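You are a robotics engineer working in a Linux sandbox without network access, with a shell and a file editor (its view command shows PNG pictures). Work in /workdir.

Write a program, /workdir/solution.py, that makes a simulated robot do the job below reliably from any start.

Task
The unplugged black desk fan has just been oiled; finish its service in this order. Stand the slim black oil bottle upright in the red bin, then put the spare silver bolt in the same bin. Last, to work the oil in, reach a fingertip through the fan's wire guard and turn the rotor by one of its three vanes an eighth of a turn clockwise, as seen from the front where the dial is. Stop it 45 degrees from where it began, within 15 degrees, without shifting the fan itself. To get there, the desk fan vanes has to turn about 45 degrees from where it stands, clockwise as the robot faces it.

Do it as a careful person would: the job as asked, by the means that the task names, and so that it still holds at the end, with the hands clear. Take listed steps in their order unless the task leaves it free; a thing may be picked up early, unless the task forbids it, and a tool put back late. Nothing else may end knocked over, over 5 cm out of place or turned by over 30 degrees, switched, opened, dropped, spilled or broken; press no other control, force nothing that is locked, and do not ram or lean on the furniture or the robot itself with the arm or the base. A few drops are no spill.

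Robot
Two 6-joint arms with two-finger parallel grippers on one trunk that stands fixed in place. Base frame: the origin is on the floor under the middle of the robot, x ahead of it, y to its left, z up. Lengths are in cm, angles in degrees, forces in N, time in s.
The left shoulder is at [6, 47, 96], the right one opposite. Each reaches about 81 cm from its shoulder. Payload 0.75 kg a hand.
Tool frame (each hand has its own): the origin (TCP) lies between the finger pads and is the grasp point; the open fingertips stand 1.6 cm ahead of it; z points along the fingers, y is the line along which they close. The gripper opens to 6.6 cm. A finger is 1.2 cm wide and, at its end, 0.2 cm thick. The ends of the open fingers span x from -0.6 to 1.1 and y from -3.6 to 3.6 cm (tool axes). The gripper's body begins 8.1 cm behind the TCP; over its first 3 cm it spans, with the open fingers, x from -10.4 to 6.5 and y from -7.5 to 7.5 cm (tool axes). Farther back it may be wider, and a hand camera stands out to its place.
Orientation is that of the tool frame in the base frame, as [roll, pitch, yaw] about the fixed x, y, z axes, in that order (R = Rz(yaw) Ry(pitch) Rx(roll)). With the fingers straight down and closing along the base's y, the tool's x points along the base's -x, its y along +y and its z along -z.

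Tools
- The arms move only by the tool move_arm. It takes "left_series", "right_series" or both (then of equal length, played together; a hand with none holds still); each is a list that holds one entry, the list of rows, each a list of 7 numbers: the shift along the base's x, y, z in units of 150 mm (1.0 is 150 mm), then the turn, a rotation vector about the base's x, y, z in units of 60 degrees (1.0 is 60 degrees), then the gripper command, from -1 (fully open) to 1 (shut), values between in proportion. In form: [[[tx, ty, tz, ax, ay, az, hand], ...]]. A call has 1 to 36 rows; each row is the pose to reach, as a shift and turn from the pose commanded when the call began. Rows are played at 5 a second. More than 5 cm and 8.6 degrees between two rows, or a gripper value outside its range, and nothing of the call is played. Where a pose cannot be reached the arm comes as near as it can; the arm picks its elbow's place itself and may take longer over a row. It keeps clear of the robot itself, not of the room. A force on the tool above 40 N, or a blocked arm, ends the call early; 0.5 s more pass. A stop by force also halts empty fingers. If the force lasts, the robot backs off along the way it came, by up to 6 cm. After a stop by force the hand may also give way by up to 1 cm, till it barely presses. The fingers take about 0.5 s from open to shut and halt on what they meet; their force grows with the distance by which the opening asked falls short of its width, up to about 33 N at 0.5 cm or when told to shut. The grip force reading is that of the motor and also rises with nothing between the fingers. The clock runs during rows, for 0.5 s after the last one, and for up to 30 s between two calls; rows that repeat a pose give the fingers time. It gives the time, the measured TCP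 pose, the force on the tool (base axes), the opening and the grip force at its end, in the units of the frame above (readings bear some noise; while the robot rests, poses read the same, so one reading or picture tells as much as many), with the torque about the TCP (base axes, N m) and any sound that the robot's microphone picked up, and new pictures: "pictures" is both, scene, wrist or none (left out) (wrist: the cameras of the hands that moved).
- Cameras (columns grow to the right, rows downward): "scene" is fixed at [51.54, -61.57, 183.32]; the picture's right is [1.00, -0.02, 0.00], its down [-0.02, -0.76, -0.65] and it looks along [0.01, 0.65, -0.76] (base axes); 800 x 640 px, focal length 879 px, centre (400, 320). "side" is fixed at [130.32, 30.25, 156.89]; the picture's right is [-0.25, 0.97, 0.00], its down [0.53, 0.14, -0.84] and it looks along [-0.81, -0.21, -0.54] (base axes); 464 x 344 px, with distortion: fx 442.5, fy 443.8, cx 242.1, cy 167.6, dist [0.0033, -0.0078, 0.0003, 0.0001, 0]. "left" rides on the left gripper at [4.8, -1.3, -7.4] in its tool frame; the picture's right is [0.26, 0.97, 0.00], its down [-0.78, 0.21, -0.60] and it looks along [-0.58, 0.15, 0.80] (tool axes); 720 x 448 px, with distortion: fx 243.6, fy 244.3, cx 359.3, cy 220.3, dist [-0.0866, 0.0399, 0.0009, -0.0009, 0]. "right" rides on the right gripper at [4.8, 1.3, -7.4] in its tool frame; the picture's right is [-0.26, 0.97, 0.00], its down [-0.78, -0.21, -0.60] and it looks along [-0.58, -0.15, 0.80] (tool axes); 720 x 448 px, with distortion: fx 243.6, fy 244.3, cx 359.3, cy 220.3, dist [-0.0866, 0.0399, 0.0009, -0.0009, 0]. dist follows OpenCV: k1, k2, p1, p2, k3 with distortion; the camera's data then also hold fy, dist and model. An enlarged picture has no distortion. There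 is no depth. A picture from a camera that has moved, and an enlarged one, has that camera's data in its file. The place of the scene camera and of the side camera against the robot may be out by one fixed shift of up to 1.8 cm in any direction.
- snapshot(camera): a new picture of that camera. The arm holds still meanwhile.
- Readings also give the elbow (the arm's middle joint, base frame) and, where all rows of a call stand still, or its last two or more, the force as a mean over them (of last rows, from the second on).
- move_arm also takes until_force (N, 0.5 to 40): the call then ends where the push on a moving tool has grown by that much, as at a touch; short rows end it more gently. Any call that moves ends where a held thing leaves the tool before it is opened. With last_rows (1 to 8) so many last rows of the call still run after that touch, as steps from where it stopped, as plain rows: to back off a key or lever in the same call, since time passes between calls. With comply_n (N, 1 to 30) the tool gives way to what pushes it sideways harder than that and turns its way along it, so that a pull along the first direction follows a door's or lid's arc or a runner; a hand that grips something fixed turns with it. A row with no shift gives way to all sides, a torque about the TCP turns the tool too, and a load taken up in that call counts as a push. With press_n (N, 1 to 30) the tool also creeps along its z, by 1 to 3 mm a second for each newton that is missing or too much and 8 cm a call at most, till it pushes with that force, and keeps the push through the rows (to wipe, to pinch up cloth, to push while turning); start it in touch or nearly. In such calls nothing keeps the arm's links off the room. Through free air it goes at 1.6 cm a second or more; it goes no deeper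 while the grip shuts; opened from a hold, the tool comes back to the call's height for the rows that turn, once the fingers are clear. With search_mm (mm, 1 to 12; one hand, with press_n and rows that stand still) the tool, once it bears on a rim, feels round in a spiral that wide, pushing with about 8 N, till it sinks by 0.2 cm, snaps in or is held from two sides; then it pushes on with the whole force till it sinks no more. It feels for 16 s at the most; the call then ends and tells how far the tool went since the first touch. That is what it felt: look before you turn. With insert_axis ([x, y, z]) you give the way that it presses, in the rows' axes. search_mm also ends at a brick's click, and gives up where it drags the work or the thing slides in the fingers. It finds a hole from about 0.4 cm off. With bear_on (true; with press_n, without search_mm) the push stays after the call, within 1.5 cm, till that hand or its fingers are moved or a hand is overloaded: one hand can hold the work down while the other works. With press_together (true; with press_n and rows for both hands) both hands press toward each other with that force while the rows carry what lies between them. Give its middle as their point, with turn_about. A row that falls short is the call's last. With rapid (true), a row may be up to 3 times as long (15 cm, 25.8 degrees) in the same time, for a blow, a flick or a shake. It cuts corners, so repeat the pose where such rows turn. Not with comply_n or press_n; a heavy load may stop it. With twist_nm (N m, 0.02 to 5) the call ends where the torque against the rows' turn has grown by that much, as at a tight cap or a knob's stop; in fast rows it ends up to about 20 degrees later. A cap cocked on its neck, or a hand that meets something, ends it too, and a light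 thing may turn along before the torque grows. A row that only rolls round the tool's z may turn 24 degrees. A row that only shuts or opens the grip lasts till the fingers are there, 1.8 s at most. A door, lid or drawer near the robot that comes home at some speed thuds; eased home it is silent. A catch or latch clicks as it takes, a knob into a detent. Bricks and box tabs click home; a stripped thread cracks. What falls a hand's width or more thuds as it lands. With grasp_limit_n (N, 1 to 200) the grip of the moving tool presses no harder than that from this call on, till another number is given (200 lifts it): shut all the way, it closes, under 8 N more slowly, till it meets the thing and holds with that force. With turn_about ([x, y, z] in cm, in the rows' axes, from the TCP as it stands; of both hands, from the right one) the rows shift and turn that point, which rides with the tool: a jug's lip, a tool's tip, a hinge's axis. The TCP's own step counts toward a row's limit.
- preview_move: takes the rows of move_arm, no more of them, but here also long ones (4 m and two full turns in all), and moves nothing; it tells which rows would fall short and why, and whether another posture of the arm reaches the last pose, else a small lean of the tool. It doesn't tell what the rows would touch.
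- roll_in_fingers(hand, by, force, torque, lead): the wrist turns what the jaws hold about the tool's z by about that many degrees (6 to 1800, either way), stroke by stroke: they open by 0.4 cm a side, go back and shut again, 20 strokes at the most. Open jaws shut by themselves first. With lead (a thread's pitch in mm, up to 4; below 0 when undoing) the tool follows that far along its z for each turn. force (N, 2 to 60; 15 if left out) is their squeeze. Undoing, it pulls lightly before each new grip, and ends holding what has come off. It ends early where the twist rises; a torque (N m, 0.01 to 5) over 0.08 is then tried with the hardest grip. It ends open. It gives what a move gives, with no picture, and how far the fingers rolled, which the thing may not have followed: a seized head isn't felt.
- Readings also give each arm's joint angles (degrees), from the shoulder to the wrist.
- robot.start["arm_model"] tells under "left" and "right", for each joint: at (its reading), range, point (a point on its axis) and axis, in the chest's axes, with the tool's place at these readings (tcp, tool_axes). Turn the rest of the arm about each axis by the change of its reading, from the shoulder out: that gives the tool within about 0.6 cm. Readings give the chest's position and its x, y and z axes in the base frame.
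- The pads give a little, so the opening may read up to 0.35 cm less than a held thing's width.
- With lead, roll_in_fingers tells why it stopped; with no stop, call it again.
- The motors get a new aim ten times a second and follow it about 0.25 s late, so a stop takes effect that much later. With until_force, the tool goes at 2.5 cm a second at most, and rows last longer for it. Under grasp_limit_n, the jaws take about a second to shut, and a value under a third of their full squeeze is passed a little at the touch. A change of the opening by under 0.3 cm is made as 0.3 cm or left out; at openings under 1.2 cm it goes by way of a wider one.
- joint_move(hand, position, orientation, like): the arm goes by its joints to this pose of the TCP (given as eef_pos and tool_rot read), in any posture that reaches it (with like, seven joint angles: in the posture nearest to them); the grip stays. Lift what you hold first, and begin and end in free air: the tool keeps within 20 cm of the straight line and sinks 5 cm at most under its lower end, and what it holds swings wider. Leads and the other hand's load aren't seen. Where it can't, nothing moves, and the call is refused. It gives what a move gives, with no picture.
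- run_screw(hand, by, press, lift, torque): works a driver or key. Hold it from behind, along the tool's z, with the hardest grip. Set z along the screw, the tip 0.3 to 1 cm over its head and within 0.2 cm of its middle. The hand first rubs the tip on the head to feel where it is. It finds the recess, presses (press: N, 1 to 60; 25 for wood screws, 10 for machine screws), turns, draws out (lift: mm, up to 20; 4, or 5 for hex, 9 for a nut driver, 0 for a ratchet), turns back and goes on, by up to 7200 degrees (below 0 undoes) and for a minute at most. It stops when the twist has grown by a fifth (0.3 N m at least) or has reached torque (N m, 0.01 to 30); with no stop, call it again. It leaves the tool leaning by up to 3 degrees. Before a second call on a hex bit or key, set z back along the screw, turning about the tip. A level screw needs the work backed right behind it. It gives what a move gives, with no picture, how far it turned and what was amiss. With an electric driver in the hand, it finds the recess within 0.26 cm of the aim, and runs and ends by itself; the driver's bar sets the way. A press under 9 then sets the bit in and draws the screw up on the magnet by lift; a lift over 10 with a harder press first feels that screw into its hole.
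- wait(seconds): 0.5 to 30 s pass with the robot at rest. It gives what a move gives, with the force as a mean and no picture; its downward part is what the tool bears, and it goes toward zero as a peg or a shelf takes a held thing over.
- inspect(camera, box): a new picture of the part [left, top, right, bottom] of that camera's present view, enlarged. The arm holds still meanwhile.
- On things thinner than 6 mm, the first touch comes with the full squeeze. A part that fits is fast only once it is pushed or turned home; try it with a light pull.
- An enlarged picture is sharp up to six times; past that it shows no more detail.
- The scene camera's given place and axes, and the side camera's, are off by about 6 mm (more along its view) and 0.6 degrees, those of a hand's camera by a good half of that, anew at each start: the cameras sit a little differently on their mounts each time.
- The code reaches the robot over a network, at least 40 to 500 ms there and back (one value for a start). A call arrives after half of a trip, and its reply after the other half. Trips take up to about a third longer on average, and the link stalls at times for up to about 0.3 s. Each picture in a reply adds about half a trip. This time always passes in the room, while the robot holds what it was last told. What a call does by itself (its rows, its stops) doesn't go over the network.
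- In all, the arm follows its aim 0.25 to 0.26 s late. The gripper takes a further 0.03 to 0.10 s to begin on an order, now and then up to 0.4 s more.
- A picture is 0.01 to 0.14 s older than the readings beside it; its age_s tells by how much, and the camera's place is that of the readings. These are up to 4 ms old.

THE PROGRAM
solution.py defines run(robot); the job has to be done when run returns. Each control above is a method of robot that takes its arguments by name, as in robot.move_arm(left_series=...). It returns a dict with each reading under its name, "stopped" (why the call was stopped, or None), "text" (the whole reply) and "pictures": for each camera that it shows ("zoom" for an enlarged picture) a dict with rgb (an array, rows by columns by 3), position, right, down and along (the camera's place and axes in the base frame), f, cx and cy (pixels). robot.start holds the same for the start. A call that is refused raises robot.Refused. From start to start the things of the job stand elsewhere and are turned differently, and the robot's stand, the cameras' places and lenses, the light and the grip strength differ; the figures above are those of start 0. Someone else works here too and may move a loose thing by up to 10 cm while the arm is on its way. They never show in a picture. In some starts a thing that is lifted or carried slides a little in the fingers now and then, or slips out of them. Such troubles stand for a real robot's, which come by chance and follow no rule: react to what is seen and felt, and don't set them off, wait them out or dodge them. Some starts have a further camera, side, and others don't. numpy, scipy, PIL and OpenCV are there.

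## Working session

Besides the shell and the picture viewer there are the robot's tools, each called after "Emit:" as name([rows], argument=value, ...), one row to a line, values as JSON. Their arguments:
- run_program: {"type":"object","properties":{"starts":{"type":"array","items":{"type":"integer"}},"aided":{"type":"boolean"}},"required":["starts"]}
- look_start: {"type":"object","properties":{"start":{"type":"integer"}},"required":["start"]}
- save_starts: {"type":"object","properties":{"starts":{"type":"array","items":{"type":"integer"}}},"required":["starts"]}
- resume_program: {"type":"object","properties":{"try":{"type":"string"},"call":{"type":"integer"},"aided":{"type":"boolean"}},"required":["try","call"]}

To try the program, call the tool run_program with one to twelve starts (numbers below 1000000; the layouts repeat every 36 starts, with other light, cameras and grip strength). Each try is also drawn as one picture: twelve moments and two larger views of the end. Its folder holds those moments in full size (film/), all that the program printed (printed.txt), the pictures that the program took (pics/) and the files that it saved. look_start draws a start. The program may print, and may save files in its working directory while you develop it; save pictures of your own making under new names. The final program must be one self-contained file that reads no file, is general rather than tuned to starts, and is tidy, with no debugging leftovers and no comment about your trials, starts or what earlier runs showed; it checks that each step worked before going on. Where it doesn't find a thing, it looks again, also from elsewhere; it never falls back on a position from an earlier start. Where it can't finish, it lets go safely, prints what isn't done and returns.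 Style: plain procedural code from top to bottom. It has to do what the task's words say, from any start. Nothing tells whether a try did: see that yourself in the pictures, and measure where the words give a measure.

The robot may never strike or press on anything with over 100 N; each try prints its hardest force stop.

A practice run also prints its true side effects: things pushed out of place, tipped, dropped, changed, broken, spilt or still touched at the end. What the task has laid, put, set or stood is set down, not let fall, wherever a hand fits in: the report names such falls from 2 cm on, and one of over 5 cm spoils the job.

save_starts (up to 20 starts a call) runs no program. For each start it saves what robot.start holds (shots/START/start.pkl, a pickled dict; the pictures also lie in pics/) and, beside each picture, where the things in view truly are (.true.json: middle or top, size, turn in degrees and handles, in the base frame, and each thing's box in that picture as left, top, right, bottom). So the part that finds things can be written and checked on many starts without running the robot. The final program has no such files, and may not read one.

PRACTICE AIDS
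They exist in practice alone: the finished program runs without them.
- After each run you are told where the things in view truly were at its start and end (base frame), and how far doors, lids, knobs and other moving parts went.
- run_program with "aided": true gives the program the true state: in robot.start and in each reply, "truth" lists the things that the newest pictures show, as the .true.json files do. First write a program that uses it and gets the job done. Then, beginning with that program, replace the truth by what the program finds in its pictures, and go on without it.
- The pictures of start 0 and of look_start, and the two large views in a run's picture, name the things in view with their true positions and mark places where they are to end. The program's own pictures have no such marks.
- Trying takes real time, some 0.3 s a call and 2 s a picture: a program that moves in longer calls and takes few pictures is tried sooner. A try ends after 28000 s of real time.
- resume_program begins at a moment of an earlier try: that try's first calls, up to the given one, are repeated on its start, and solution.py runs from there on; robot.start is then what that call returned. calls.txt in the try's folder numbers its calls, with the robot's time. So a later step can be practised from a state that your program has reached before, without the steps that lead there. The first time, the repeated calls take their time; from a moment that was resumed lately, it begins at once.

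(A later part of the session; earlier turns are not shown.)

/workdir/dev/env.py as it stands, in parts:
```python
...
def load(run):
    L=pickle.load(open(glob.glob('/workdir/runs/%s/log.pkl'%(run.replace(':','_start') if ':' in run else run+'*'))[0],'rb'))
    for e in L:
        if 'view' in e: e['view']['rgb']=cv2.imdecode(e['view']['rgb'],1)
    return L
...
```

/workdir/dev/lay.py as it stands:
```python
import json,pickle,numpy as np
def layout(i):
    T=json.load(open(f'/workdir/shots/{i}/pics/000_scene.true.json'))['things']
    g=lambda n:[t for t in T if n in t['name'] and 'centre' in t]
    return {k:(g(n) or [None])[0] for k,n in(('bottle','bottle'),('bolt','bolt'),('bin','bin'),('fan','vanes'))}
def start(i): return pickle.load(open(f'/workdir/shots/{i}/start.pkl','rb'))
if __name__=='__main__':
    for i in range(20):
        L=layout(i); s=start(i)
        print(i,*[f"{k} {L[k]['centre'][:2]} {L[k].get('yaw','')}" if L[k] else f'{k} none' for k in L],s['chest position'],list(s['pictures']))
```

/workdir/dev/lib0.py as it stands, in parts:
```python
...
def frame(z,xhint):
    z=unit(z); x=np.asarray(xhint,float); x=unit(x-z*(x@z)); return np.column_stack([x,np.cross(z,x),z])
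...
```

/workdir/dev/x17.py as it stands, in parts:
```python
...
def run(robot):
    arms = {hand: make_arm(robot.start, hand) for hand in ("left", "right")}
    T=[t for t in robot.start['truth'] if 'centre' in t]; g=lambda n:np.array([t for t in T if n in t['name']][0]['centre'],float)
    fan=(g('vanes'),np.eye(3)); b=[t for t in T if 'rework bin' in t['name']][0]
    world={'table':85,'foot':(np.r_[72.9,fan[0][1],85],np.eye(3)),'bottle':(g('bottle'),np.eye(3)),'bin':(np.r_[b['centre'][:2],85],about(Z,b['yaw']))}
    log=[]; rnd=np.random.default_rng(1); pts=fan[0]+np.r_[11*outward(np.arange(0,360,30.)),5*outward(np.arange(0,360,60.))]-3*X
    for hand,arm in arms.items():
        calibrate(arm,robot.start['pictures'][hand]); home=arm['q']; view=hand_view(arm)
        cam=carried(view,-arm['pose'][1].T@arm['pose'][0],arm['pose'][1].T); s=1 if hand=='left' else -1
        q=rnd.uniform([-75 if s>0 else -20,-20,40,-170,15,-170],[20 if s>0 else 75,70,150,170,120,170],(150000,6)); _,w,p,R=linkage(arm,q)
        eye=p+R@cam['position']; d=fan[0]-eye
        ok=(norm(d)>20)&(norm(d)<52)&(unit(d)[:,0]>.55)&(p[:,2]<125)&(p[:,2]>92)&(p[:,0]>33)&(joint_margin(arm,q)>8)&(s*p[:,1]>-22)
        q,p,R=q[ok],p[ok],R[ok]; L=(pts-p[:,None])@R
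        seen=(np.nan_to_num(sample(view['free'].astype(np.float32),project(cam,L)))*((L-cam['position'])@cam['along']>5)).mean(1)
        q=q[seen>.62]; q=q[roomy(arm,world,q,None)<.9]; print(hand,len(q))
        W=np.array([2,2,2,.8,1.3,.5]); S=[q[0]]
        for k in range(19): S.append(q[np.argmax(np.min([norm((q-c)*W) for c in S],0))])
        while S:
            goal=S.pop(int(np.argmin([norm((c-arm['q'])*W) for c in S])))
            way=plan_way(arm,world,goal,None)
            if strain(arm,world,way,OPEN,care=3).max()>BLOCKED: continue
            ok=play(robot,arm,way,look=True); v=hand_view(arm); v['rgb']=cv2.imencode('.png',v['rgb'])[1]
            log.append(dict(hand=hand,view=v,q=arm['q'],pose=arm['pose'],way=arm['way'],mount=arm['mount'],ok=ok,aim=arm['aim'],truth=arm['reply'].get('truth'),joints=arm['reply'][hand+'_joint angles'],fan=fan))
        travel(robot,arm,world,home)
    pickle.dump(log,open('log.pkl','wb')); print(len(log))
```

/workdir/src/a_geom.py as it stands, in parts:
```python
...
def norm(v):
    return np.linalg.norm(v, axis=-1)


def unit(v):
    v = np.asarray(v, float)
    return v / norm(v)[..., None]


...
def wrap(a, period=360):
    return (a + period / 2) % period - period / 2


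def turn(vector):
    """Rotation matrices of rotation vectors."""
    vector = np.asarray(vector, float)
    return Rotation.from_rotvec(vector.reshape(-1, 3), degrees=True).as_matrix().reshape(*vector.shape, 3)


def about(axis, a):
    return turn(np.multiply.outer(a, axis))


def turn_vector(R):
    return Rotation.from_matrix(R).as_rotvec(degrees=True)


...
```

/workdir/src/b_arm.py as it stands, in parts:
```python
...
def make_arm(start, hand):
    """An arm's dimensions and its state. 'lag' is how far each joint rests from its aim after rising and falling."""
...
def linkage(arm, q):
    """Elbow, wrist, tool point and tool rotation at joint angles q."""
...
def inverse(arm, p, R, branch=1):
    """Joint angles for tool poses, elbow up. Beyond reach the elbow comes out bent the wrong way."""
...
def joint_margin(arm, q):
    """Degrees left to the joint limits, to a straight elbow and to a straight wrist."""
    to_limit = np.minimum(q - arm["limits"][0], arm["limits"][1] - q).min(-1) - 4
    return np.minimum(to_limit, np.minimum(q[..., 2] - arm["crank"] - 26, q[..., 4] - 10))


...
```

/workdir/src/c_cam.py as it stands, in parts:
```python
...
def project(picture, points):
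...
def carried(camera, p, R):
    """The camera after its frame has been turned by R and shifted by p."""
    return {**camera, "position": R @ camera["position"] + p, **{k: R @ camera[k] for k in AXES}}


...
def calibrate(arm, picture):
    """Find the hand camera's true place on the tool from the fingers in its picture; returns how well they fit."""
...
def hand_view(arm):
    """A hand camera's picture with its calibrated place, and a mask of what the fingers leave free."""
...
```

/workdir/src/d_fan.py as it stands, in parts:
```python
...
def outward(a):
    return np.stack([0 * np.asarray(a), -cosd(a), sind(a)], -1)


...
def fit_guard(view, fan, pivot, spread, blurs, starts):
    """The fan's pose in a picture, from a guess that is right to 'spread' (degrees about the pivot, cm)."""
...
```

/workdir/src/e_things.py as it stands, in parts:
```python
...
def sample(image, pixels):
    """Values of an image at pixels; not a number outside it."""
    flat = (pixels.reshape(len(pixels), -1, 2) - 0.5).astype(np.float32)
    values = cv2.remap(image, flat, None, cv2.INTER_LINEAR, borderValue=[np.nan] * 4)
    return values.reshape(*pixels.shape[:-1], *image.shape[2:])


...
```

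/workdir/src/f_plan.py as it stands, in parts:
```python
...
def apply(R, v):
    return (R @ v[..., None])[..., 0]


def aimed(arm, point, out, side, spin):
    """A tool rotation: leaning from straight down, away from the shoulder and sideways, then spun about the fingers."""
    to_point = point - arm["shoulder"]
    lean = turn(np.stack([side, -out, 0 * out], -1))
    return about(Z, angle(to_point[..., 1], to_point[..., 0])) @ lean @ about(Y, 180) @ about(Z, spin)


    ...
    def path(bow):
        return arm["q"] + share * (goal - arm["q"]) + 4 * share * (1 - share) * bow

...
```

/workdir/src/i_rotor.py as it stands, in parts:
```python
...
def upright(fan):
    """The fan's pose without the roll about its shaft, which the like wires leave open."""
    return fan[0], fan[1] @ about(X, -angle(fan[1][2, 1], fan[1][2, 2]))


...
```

```bash
cd /workdir && cat > dev/k1.py <<'EOF'
from env import *
for st in sys.argv[1:]:
    L=load('022:'+st); t0=time.time()
    for e in L:
        v=e['view']; fan=e['fan']; best=[]
        for k,(pivot,sp) in enumerate(((fan[0],(3,2.5)),(v['position'],(4,1.2)))):
            f,s=fit_guard(v,fan,pivot,sp,(14,9,5,3),700)
            f,s=fit_guard(v,f,f[0],(3,.7),(4,2.5,1.5,1),300); best.append((s,f))
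        e['score'],e['fit']=max(best,key=lambda b:b[0]); e['both']=[round(float(b[0]),2) for b in best]
    print(st,'%.0fs'%(time.time()-t0),' '.join('%d/%d'%(100*e['both'][0],100*e['both'][1]) for e in L))
    pickle.dump([{k:(v if k!='view' else {a:b for a,b in v.items() if a not in('rgb','free')}) for k,v in e.items()} for e in L],open('v/k_%s.pkl'%st,'wb'))
EOF
python3 dev/k1.py 0 3 > /tmp/a.txt & python3 dev/k1.py 10; wait; cat /tmp/a.txt
python3 - <<'EOF'
import sys; sys.path.insert(0,'/workdir/dev')
from env import *
np.set_printoptions(precision=1,suppress=True,linewidth=200)
for e in pickle.load(open('/workdir/v/k_3.pkl','rb'))[::2]:
    f=e['fit']; p,R=e['pose']; E=upright(f)[1].T; tp=e['fan'][0]+E@(p-f[0])
    print(e['hand'][0],e['q'].round(0),'%.2f'%e['score'],'fan d',f[0]-e['fan'][0],'rot',turn_vector(f[1]),'tcp true-read',tp-p)
EOF
```

```text
10 214s 41/41 40/39 44/44 44/44 38/41 46/46 42/43 51/51 41/41 50/50 34/34 47/47 44/44 39/44 55/55 45/45 50/50 48/48 50/50 55/55 43/43 42/42 53/53 50/50 54/54 42/42 40/39 50/50 43/42 40/40 48/48 60/60 37/35 31/31 46/46 48/48 56/56 52/52 22/38 47/48
0 209s 49/49 48/50 39/39 34/55 43/42 47/47 42/42 37/36 56/56 46/46 16/19 46/46 41/41 46/46 64/64 48/47 46/46 24/24 51/51 53/54 39/39 50/50 41/41 47/46 27/44 41/41 52/52 37/37 33/33 43/43 47/47 41/41 28/34 41/42 41/41 48/48 47/47 41/41 46/45 55/55
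3 98s 48/48 42/42 45/45 43/43 45/45 36/33 41/41 43/43 45/45 41/42 21/30 54/54 48/48 41/41 54/54 40/40 42/42 37/37 43/43 39/39 40/47 33/34 56/56 39/39 42/43 46/46 17/17 14/14 15/17 49/49 17/19 49/49 39/39 47/49 40/45 17/17 47/48 19/18 26/28 20/24
l [-42.   6.  76. -33.  65.  82.] 0.48 fan d [ 1.2 -0.4 -1.1] rot [-0.1  0.1 -0.1] tcp true-read [-1.2  0.3  1. ]
l [ -42.   19.  105. -126.   33. -152.] 0.45 fan d [-0.4 -0.9 -1.5] rot [ 0.1  1.8 -1.6] tcp true-read [-0.1  0.2  0.6]
l [ -34.   49.   51. -129.   92.   -1.] 0.45 fan d [-1.2 -1.6 -2.4] rot [ 2.1  0.6 -1.7] tcp true-read [0.2 1.  2.2]
l [ -52.   -0.  117. -162.   41.  136.] 0.41 fan d [-0.8 -2.1 -1.3] rot [-0.8  1.1 -1.7] tcp true-read [-0.2  1.   0.6]
l [-47.  37.  49. -59.  22. -82.] 0.45 fan d [ 0.3 -0.6 -0.9] rot [-1.   0.3  0.4] tcp true-read [-0.2  0.8  0.8]
l [-63.  38.  68.  68.  22. -55.] 0.30 fan d [ 0.  -1.   0.7] rot [-2.6 -1.4 -0.6] tcp true-read [-0.5  0.7 -0. ]
l [-62.  17.  91. 106.  25. 139.] 0.48 fan d [-0.3 -1.3  0. ] rot [-1.7  0.   0.6] tcp true-read [ 0.5  1.6 -0. ]
l [-63.  18. 116. 159.  86. 121.] 0.54 fan d [-2.  -3.4  0.4] rot [-1.9 -1.  -5.3] tcp true-read [-0.9  0.3  0.3]
l [-64.  26.  46.  56.  59. 109.] 0.42 fan d [ 0.5 -1.3  1.1] rot [-3.3 -1.7 -1.5] tcp true-read [-0.8  0.7 -0.3]
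l [ -66.   31.  116.  145.   84. -160.] 0.43 fan d [-1.9 -2.3  0.7] rot [-3.2 -1.3 -2.4] tcp true-read [0.3 1.  0.1]
r [-11.  -4. 105.  72. 111. -17.] 0.47 fan d [-2.9  4.5 -8. ] rot [-3.2  3.3  6.5] tcp true-read [ 0.9 -0.8  6. ]
r [ 15. -12. 108. 104.  20. -46.] 0.56 fan d [-0.8  4.6 -1.9] rot [-0.2 -0.9  6.6] tcp true-read [ 0.3 -2.5  2.2]
r [ 33. -15. 135. -41.  37.  25.] 0.43 fan d [-0.9  6.7  0.4] rot [-1.6 -5.1  7.9] tcp true-read [-2.5 -2.3  2.5]
r [  57.   20.  145. -116.  101.  127.] 0.17 fan d [ 0.3 -3.   3. ] rot [ -3.6   3.7 -10.3] tcp true-read [ 1.6 -2.7 -4.8]
r [  52.  -14.  149. -134.   30. -158.] 0.17 fan d [-2.7 -5.4 -4.7] rot [-7.9  5.7 -7.4] tcp true-read [2.8 0.9 1.8]
r [  29.   33.  112. -160.  101.  -84.] 0.19 fan d [-0.9 -8.   3.1] rot [  2.5  -1.7 -10.6] tcp true-read [-0.1  5.3 -2.7]
r [ 52.   8.  62. -23. 110.  24.] 0.39 fan d [ 2.  -1.9  5. ] rot [ 1.2 -7.8 -0.2] tcp true-read [-1.7  1.7 -0. ]
r [-16.  20.  47.  63. 109. -67.] 0.45 fan d [-0.9 -0.  -7.9] rot [-8.5  4.3  1.8] tcp true-read [-1.   0.5  6.4]
r [  18.   -8.  149.  147.   78. -136.] 0.48 fan d [-3.9 11.5  0.1] rot [-3.7 -4.3 12.6] tcp true-read [ 1.8 -5.   2. ]
r [-19.  31. 129. 130. 110. 148.] 0.29 fan d [-3.7 10.1 -7.7] rot [-7.3 18.3 19.4] tcp true-read [-3.  -2.8 -0.8]
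```

```bash
cd /workdir && cat > dev/k2.py <<'EOF'
from env import *
from scipy.optimize import least_squares
np.set_printoptions(precision=2,suppress=True,linewidth=220)
def torques(arm,q):
    """gravity lever (cm) of hand, forearm, upper arm about each joint"""
    el,wr,p,R=linkage(arm,q); waist=about(Z,q[...,0]); fore=waist@about(Y,q[...,1]+q[...,2]); r4=fore@about(Z,q[...,3])
    axes=[Z+0*p,waist[...,1],waist[...,1],fore[...,2],r4[...,1],R[...,2]]; at=[arm['shoulder']+0*p,arm['shoulder']+0*p,el,wr,wr,wr]
    M=[(wr+11*R[...,2],1.,6),((el+wr)/2,1.,3),((arm['shoulder']+el)/2,1.,2)]
    return np.stack([sum(m*(np.cross(c-at[j],-Z)*axes[j]).sum(-1) for c,m,n in M if j<n) for j in range(6)],-1)
def data(st,hand,thr=.3):
    E=[e for e in pickle.load(open('v/k_%s.pkl'%st,'rb')) if e['hand']==hand and e['score']>thr]
    arm=make_arm(lay.start(int(st)%36),hand); q=np.array([e['q'] for e in E])
    P=np.array([e['pose'][1].T@(e['fit'][0]-e['pose'][0]) for e in E]); F=np.array([e['pose'][1].T@e['fit'][1] for e in E])
    return dict(arm=arm,q=q,P=P,F=F,fan=E[0]['fan'][0],way=np.array([e['way'] for e in E]),tau=torques(arm,q),eye=E[0]['mount']['position'],E=E)
def resid(D,x,use):
    d,c,b,bg,m,f=x[:6],x[6:12]*use[0],x[12:18]*use[1],x[18:24]*use[2],x[24:30],x[30:34]
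    _,_,p,R=linkage(D['arm'],D['q']+d+c*D['tau']/30+b*D['way']+bg*np.tanh(D['tau']/1.5))
    P=((D['P']-D['eye'])*(1+f[3]/100))@turn(m[:3]).T+D['eye']+m[3:]; F=R@turn(m[:3])@D['F']
    rv=turn_vector(F); rv[:,0]=wrap(-np.degrees(np.arctan2(F[:,1,2],F[:,2,2])),7.5); rv[:,1]=-np.degrees(F[:,2,0]); rv[:,2]=np.degrees(F[:,1,0])
    return np.c_[p+apply(R,P)-D['fan']-f[:3],rv]
SIG=np.r_[[3]*6,[3]*6,[1]*6,[1]*6,[.3]*3,[.15]*3,.3,.1,.1,1.5]
def fit(D,use):
    x=np.zeros(34)
    for w in(0,1):
        x=least_squares(lambda x:np.r_[(resid(D,x,use)/[.2,.2,.2,.5/(w+1e-9),.5,.5]).ravel(),x/SIG],x,loss='soft_l1').x
    return x,resid(D,x,use)
if __name__=='__main__':
  for st in('0','3','10'):
    for hand in('left','right'):
        D=data(st,hand)
        for use in((0,0,0),(1,0,0),(1,1,0),(1,0,1)):
            x,r=fit(D,use); print(st,hand[0],len(r),use,'rms',np.sqrt((r**2).mean(0)),'off',x[:6].round(1),*[x[6+6*k:12+6*k].round(1) for k in range(3) if use[k]],x[30:].round(1) if use==(1,0,1) else '')
EOF
python3 dev/k2.py
```

```text
0 l 18 (0, 0, 0) rms [0.1  0.16 0.07 0.31 0.56 0.83] off [ 1.2 -0.3  0.6 -3.5 -0.8  1. ] 
0 l 18 (1, 0, 0) rms [0.1  0.16 0.08 0.29 0.56 0.83] off [ 1.2 -0.4  0.8 -3.5 -0.8  1. ] [-0.   0.  -0.1 -0.2 -0.1  0. ] 
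0 l 18 (1, 1, 0) rms [0.11 0.15 0.08 0.34 0.52 0.78] off [ 1.2 -0.5  1.  -3.5 -0.8  0.9] [ 0.   0.  -0.1 -0.2 -0.2  0. ] [ 0.1 -0.  -0.  -0.  -0.1 -0.1] 
0 l 18 (1, 0, 1) rms [0.1  0.17 0.07 0.3  0.54 0.82] off [ 1.2 -0.4  0.8 -3.5 -0.7  1. ] [-0.   0.  -0.1 -0.9  0.3 -0. ] [ 0.  -0.   0.1  0.1 -0.1  0. ] [ 0.2 -0.  -0.1 -1.4]
0 r 20 (0, 0, 0) rms [0.3  1.16 0.55 1.03 2.79 5.92] off [-0.6  0.1 -0.2  1.7 -0.   2.7] 
0 r 20 (1, 0, 0) rms [0.31 1.11 0.55 0.97 2.81 5.86] off [-0.5  0.1 -0.9  1.7  0.2  2.7] [ 0.  -0.   0.3  1.8  1.9 -0. ] 
0 r 20 (1, 1, 0) rms [0.3  1.14 0.52 0.93 2.73 5.88] off [-0.6  0.2 -1.   1.8  0.2  2.8] [0.  0.  0.3 1.3 2.  0. ] [-0.  -0.1  0.  -0.2  0.  -0.3] 
0 r 20 (1, 0, 1) rms [0.29 1.13 0.54 0.96 2.79 5.8 ] off [-0.6  0.1 -0.8  1.8  0.2  2.6] [-0.  -0.   0.2  0.7  0.5  0. ] [ 0.   0.  -0.1  0.2  0.4  0. ] [ 0.1  0.  -0.1 -1.6]
3 l 19 (0, 0, 0) rms [1.   0.3  0.18 0.99 0.95 6.15] off [ 0.5 -0.2  0.6 -1.5  0.5  2.9] 
3 l 19 (1, 0, 0) rms [1.06 0.33 0.14 1.02 0.94 6.13] off [ 0.5 -1.4  1.9 -1.4  0.5  2.9] [ 0.   0.2 -0.4  0.9  0.3 -0. ] 
3 l 19 (1, 1, 0) rms [1.08 0.32 0.12 0.99 0.95 6.1 ] off [ 0.5 -1.1  2.3 -1.5  0.4  2.9] [-0.   0.  -0.6  0.1 -0.2  0. ] [-0.   0.  -0.1 -0.1  0.1 -0.1] 
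3 l 19 (1, 0, 1) rms [1.07 0.33 0.12 1.03 0.91 6.12] off [ 0.5 -1.3  1.7 -1.5  0.5  2.8] [-0.   0.2 -0.4  0.4 -0.6 -0. ] [-0.  -0.1  0.2  0.1  0.3 -0. ] [ 0.  -0.  -0.5 -0.6]
3 r 12 (0, 0, 0) rms [0.22 0.19 0.12 0.86 1.25 1.25] off [-4.   0.  -0.3 10.  -2.2 -1.2] 
3 r 12 (1, 0, 0) rms [0.16 0.17 0.16 0.83 1.13 1.27] off [-4.   0.3  0.6 10.  -2.1 -1.3] [ 0.  -0.1 -0.5  0.9 -0.8  0. ] 
3 r 12 (1, 1, 0) rms [0.18 0.16 0.13 0.82 1.13 1.28] off [-3.9  0.3  0.6 10.1 -2.1 -1.5] [ 0.  -0.2 -0.4  0.1 -0.9  0. ] [ 0.1  0.  -0.3 -0.1  0.2 -0.3] 
3 r 12 (1, 0, 1) rms [0.15 0.16 0.16 0.82 1.16 1.27] off [-4.   0.3  0.5 10.  -2.1 -1.4] [-0.  -0.1 -0.5 -0.  -0.5 -0. ] [-0.   0.   0.1  0.2 -0.1 -0. ] [ 1.1  0.1 -0.3 -1.5]
10 l 20 (0, 0, 0) rms [0.18 0.18 0.18 0.58 0.88 1.13] off [ 1.3 -0.5  0.6 -3.8 -2.3 -1.9] 
10 l 20 (1, 0, 0) rms [0.19 0.2  0.18 0.55 0.86 1.12] off [ 1.3 -1.   1.  -3.8 -2.3 -1.9] [-0.   0.1 -0.2  0.   0.3 -0. ] 
10 l 20 (1, 1, 0) rms [0.17 0.19 0.13 0.52 0.8  1.04] off [ 1.4 -0.7  0.7 -3.8 -2.6 -1.9] [ 0.  -0.   0.1 -0.   0.   0. ] [-0.   0.  -0.1 -0.1 -0.2 -0.2] 
10 l 20 (1, 0, 1) rms [0.17 0.21 0.17 0.57 0.85 1.11] off [ 1.3 -0.7  0.7 -3.8 -2.3 -1.8] [ 0.   0.1 -0.1 -0.2 -1.   0. ] [ 0.  -0.1  0.1  0.1  0.4 -0. ] [ 0.9 -0.  -0.1 -1.2]
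10 r 20 (0, 0, 0) rms [0.13 0.3  0.17 0.82 1.03 1.1 ] off [-0.5 -0.3  0.4  1.7  0.9  1.9] 
10 r 20 (1, 0, 0) rms [0.13 0.31 0.16 0.82 0.97 1.1 ] off [-0.5 -0.2  0.5  1.7  1.   1.9] [ 0.  -0.  -0.1  0.6  0.7 -0. ] 
10 r 20 (1, 1, 0) rms [0.12 0.31 0.14 0.84 0.97 1.09] off [-0.5 -0.3  0.4  1.7  1.   1.9] [-0.   0.  -0.1  0.6  0.5  0. ] [ 0.  -0.   0.1 -0.  -0.1 -0.1] 
10 r 20 (1, 0, 1) rms [0.13 0.31 0.16 0.83 0.97 1.1 ] off [-0.5 -0.1  0.4  1.7  1.   1.9] [-0.  -0.  -0.1  0.   0.4  0. ] [-0.  -0.   0.   0.1  0.1  0. ] [-0.3  0.  -0.3 -1.1]
```

```bash
cd /workdir
cat > dev/k3.py <<'EOF'
from env import *
s=lay.start(0); arms={h:make_arm(s,h) for h in('left','right')}
for h,a in arms.items(): calibrate(a,s['pictures'][h])
FAN=np.array([69.3,-20,111.5]); rnd=np.random.default_rng(0)
def pose_of(c,fan=FAN): return fan+c[...,:3],about(Z,c[...,3])@about(Y,180-c[...,4])@about(Z,c[...,5])
pts=np.r_[12*outward(np.arange(0,360,30.)),6*outward(np.arange(0,360,60.))]-3*X
def jac(arm,q,h):
    el,wr,p,R=linkage(arm,q); waist=about(Z,q[...,0]); fore=waist@about(Y,q[...,1]+q[...,2]); r4=fore@about(Z,q[...,3])
    ax=np.stack([Z+0*p,waist[...,1],waist[...,1],fore[...,2],r4[...,1],R[...,2]],-2); at=np.stack([arm['shoulder']+0*p,arm['shoulder']+0*p,el,wr,wr,wr],-2)
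    return ax,at,p,R
C={};J={};W=[]
for k,(h,arm) in enumerate(arms.items()):
    view=hand_view(arm); cam=carried(view,-arm['pose'][1].T@arm['pose'][0],arm['pose'][1].T); free=cv2.erode(view['free'],np.ones((25,25),np.uint8)).astype(np.float32)
    c=rnd.uniform([-38,-25 if k else 0,-5,-90,20,-180],[-23,10 if k else 35,14,90,130,180],(600000,6)).round(); ok=np.ones(len(c),bool)
    for dy in(-6,6,0):
        p,R=pose_of(c,FAN+dy*Y); q=inverse(arm,p,R); ok=joint_margin(arm,q)>10; c=c[ok]; q=q[ok]; p,R=p[ok],R[ok]
    eye=p+R@cam['position']; d=FAN-eye; L=(FAN+pts-p[:,None])@R
    seen=(np.nan_to_num(np.concatenate([sample(free,project(cam,L[i:i+20000])) for i in range(0,len(L),20000)]))*((L-cam['position'])@cam['along']>5)).mean(1)
    wr=linkage(arm,q)[1]
    ok=(seen>.75)&(unit(d)[:,0]>.7)&(norm(d)<46)&(wr[:,2]>104)&(eye[:,2]>104)&((p+R@[-9,0,-11])[:,2]>103); c,q,d=c[ok],q[ok],d[ok]; print(h,len(c))
    ax,at,p,R=jac(arm,q,h); Jp=np.swapaxes(np.cross(ax,FAN-at),1,2)*np.pi/180; Jr=np.swapaxes(ax,1,2)
    j=np.zeros((len(c),6,16)); j[:,:3,6*k:6*k+6]=Jp; j[:,3:,6*k:6*k+6]=Jr; j[:,:3,12:15]=-np.eye(3); j[:,5,15]=-1
    u=unit(d); Wp=(np.eye(3)-u[:,:,None]*u[:,None])/.17+u[:,:,None]*u[:,None]/.35
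    j[:,:3]=Wp@j[:,:3]; j[:,3:]/=np.array([.8,1.1,1.1])[:,None]; C[h]=(c,q); J[h]=np.swapaxes(j,1,2)@j
    for (x,y) in ([(56,10),(62,12),(64,20),(53,0)] if k==0 else [(53,-3),(55,-15),(54,-26)]):
        for out,spin in((25,0),(50,0),(35,150)):
            P=np.array([x,y,89.]); ax,at,p,R=jac(arm,inverse(arm,P,aimed(arm,P,np.array(out*1.),np.array(0.),np.array(spin*1.))),h)
            w=np.zeros((6,16)); w[:3,6*k:6*k+6]=np.cross(ax,p-at).T*np.pi/180; w[3:,6*k:6*k+6]=ax.T*.15; W.append(w)
W=np.array(W); Q=(np.swapaxes(W,1,2)@W).mean(0); P0=np.diag(1/np.array([2,1,1,5,2.5,3]*2+[3,3,3,2.])**2)
for n in(3,4):
    S={h:list(rnd.integers(len(J[h]),size=n)) for h in arms}
    for it in range(6):
        for h in arms:
            for i in range(n):
                I=P0+sum(J[g][m] for g in arms for ii,m in enumerate(S[g]) if (g,ii)!=(h,i))
                cost=np.einsum('nij,ji->n',np.linalg.inv(I+J[h]),Q); S[h][i]=np.argmin(cost)
    cov=np.linalg.inv(P0+sum(J[g][m] for g in arms for m in S[g])); print(n,'rms %.2f'%cost.min()**.5,np.sqrt(np.diag(cov)))
    for h in arms:
        for m in S[h]: print(' ',h,C[h][0][m],C[h][1][m].round())
EOF
python3 dev/k3.py
```

```text
left 5599
right 38791
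3 rms 0.41 [0.19 0.45 0.5  0.25 0.13 0.34 0.26 0.46 0.51 0.13 0.21 0.46 0.22 0.31 0.27 0.48]
  left [-24.  22.   5. -67.  61. -41.] [-42.  15.  69. -34.  42.  -2.]
  left [ -32.   16.    6.   -9.  130. -179.] [-72.  39.  73. 137.  85.  57.]
  left [-32.  22.   5. -42.  88.  15.] [ -62.    2.  105.  124.   25. -112.]
  right [-28. -25.   1.  70.  83. 140.] [-30.  -1. 113.  80.  97.  27.]
  right [-35.  -5.   1.  50.  62.  63.] [ 27. -32. 127.  42.  32.  15.]
  right [-38.   6.   3.  -2.  82. -88.] [ 81.  -1. 108. -84.  81.  18.]
4 rms 0.35 [0.17 0.4  0.45 0.18 0.11 0.21 0.24 0.37 0.31 0.12 0.12 0.2  0.2  0.29 0.23 0.42]
  left [-26.  24.  -2. -88.  46. -59.] [-38.  22.  65. -37.  65.  -1.]
  left [-25.  27.   8. -36.  94. -98.] [-52.   2. 103. 139.  25. 122.]
  left [-37.  14.  -3. -32.  68.  86.] [-76.  19.  84.  71.  43.   1.]
  left [ -32.   16.    6.   -9.  130. -179.] [-72.  39.  73. 137.  85.  57.]
  right [-38.   7.   1. -21.  94.  -4.] [ 81.  16.  97. -89. 102. 109.]
  right [-30. -24.   0.  59.  83. 147.] [-31. -12. 127.  84.  87.  32.]
  right [-37.   4.   6.  62.  90.  94.] [ 38. -25. 131. 122.  28. -31.]
  right [-25. -24.  10. -11.  71. -94.] [ 18. -28. 113. -49.  38. -41.]
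```

```bash
cd /workdir && grep "hold\|PICK\|PUT\|STOP\|touch" runs/021_start19/trace.txt | cut -c1-125 | sed -n '1,12p;22,60p'; grep -v "find foot\|find bin\|update bottle" runs/021_start10/trace.txt | cut -c1-120 | sed -n '/^\[142/,$p' | grep -v "find\|plan"| head -30
```

```text
[13 66s] PICK bottle (array([1. , 0. , 0.8]), 'ax -134') w 3.22
[30 89s]  touch -0.55 [54.1 -4.8 92.2] [-3.3, -0.2, -2.6]
[33 94s] PUT bottle [54.1 -4.9 91. ]
[46 154s] PICK bottle (array([1.6, 0. , 1. ]), 'ax -148') w 3.29
[46 154s]  hold [1.6 0.  1. ] ax -148 w 3.29 [53.9 -4.6 93.1] d[ 0.1  0.9 -0.8] tilt 1
[47 161s]  hold [1.2 0.  1.2] ax -147 w 3.28 [62.7 29.3 97.3] d[0.5 0.7 0.4] tilt 21
[48 170s]  hold [1.2 0.  1.2] ax -147 w 3.28 [ 59.8   5.2 100.1] d[0.6 0.7 0.4] tilt 5
[49 172s]  hold [1.2 0.  1.2] ax -147 w 3.28 [ 59.8   5.1 100.2] d[0.6 0.7 0.4] tilt 5
[50 178s]  hold [0.4 0.  1.2] ax -150 w 3.28 [63.3 20.8 97.7] d[0.6 0.1 0.9] tilt 17
[51 187s]  hold [0.7 0.  1.2] ax -148 w 3.28 [54.8 11.8 98.8] d[0.9 0.6 1.1] tilt 3
[60 203s]  touch 2.58 [55.  12.  94.2] [-6.0, 0.9, -3.4]
[63 209s] PUT bottle [55.2 11.4 92.9]
[133 419s] PICK bolt (array([1.5, 0. , 1.1]), 'ax 9') w 0.83
[150 443s]  touch -0.66 [51.4 -2.4 86.2] [12.9, 11.0, 1.8]
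[153 448s] PUT bolt [53.  -2.4 85.4]
[168 502s]  touch 2.19 [55.8 -2.4 86.9] [-12.8, 16.5, -1.9]
[181 516s]  touch -0.14 [52.2 -1.5 86.9] [3.3, -5.6, -0.8]
[183 520s] STOP stopped in row 5 (left hand): the held thing left the tool; the commanded pose is now the measured one time_s
[187 527s] PICK bolt None w 2.39
[204 581s]  touch 1.59 [51.6 -1.4 87.1] [6.7, 6.3, -0.2]
[208 588s] PICK bolt None w 2.39
[223 638s]  touch 2.29 [55.6 -2.5 87.8] [-17.9, 20.9, -1.5]
[238 655s]  touch -0.67 [51.6 -0.5 87.3] [-3.7, 3.2, -1.1]
[240 658s] PICK bolt (array([-0.9,  0. ,  1.9]), 'ax 134') w 0.85
[240 658s]  hold [-0.9  0.   1.9] ax 134 w 0.85 [53.2 -1.8 89.4] d[-0.1  0.3  0.5] tilt 1
[241 664s]  hold [-0.9  0.   1.9] ax 134 w 0.85 [59.1 21.  97.4] d[0.2 0.3 1.1] tilt 7
[242 672s]  hold [-0.9  0.   1.9] ax 134 w 0.83 [60.  15.9 96.3] d[-0.1  0.   1. ] tilt 21
[255 685s]  touch None [58.3 16.4 93.6] [11.8, -6.9, -3.3]
[256 685s]  hold [-0.9  0.   1.9] ax 134 w 0.83 [59.3 15.1 92.1] d[0.1 0.1 1. ] tilt 21
[264 693s]  touch 2.76 [58.4 16.2 92.6] [9.1, -4.3, 2.3]
[267 699s] PUT bolt [59.4 15.  91.2]
[142 520s]  hold [1.2 0.  1.6] ax -137 w 3.36 [58.6  6.  98.4] d[ 0.4  0.  -0.6] tilt 21
[142 520s]  update bin True [63.5 20.8 86.1] d[1.7 1.8 1.1] moved [-0.8  4.   1.8] bin 0.31 foo 0.09
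[143 527s]  hold [1.3 0.  1.5] ax -139 w 3.36 [ 63.6  20.2 101.4] d[ 0.2 -0.3 -1. ] tilt 5
[143 527s]  update bin False [63.5 20.8 86.1] d[1.7 1.8 1.1] moved [0. 0. 0.] bin -0.09
[144 528s]  hold [ 1.4 -0.   1.5] ax -139 w 3.36 [ 63.6  20.3 101.4] d[ 0.2 -0.2 -1.1] tilt 5
[145 535s]  hold [1.3 0.  1.5] ax -137 w 3.36 [62.8 31.2 99.9] d[ 0.3 -0.  -0.7] tilt 18
[145 535s]  update bin True [61.9 20.  83.5] d[ 0.1  1.  -1.5] moved [-1.6 -0.8 -2.6] bin 0.26 foo -0.37
[146 544s]  hold [0.7 0.  1.4] ax -141 w 3.36 [62.6 19.4 99.1] d[ 0.5 -0.5 -0.6] tilt 8
[146 544s]  update bin True [62.3 19.7 84.2] d[ 0.5  0.7 -0.8] moved [ 0.3 -0.2  0.7] bin 0.15 foo 0.09
[163 558s]  touch None [61.4 19.6 95.1] [4.4, -2.8, 4.9]
[164 558s]  hold [1.8 0.  2. ] ax -140 w 3.36 [61.8 19.5 92.4] d[ 0.3 -0.6 -1.7] tilt 3
[164 558s]  update bin True [60.8 19.5 84.2] d[-1.   0.5 -0.8] moved [-1.5 -0.2 -0.1] bin 0.30 foo 0.07
[178 571s]  touch -1.14 [64.6 16.9 92.6] [-0.1, 0.1, -2.9]
[181 576s] PUT bottle [65.  16.6 89.9]
[188 608s]  update bolt True [ 56.8 -27.7  84. ] d[ 1.   0.4 -1.9] moved [ 1.7 -0.4 -1.8] bol 0.40 foo 0.11 bin 0.47 bot
[189 617s]  update bolt True [ 56.3 -27.8  84.2] d[ 0.5  0.3 -1.7] moved [-0.6 -0.   0.2] bol 0.65 foo 0.15 bin 0.37 bot
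[190 619s]  update bolt True [ 55.9 -27.4  84.4] d[ 0.1  0.7 -1.5] moved [-0.4  0.4  0.2] bol 0.46 foo 0.02 bin 0.42 bot
[198 626s]  touch 1.5 [ 55.7 -27.1  86.8] [-1.2, -1.1, -0.9]
[200 630s] PICK bolt (array([1.2, 0. , 0.8]), 'ax -11') w 0.83
[216 648s]  touch -0.17 [53.9 -2.6 86.9] [-3.4, -5.1, -2.0]
[219 653s] PUT bolt [53.1 -1.9 85.9]
[226 682s]  update bolt True [57.1 -1.8 82.9] d[ 3.6  0.1 -3. ] moved [ 4.  -0.8 -2.9] bol 0.47 foo 0.13 bin 0.17 bot -0
[227 689s]  update bolt True [56.3 -1.9 83. ] d[ 2.8  0.  -2.9] moved [-0.8 -0.1  0.1] bol 0.43 foo 0.21 bin -0.16 bot -
[228 691s]  update bolt True [56.6 -2.4 83.6] d[ 3.1 -0.5 -2.3] moved [ 0.3 -0.5  0.6] bol 0.43 foo 0.08 bin -0.26 bot -
[233 696s]  touch 2.59 [55.9 -2.1 87. ] [-3.1, 4.2, -1.5]
[245 707s]  touch 0.43 [52.9 -1.3 87. ] [-2.4, 3.8, -2.8]
[247 710s] STOP stopped in row 5 (left hand): the held thing left the tool; the commanded pose is now the measured one t
[251 716s] PICK bolt None w 2.4
[258 748s]  update bolt True [54.1 -2.8 85.7] d[1.  0.6 0.1] moved [ 1.4 -0.5 -0.2] bol 0.71 foo 0.05 bin 0.31 bot -0.05
[259 760s]  update bolt True [53.5 -2.9 85.3] d[ 0.4  0.5 -0.3] moved [-0.5 -0.1 -0.4] bol 0.61 foo -0.40 bin 0.33 bot 0
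```

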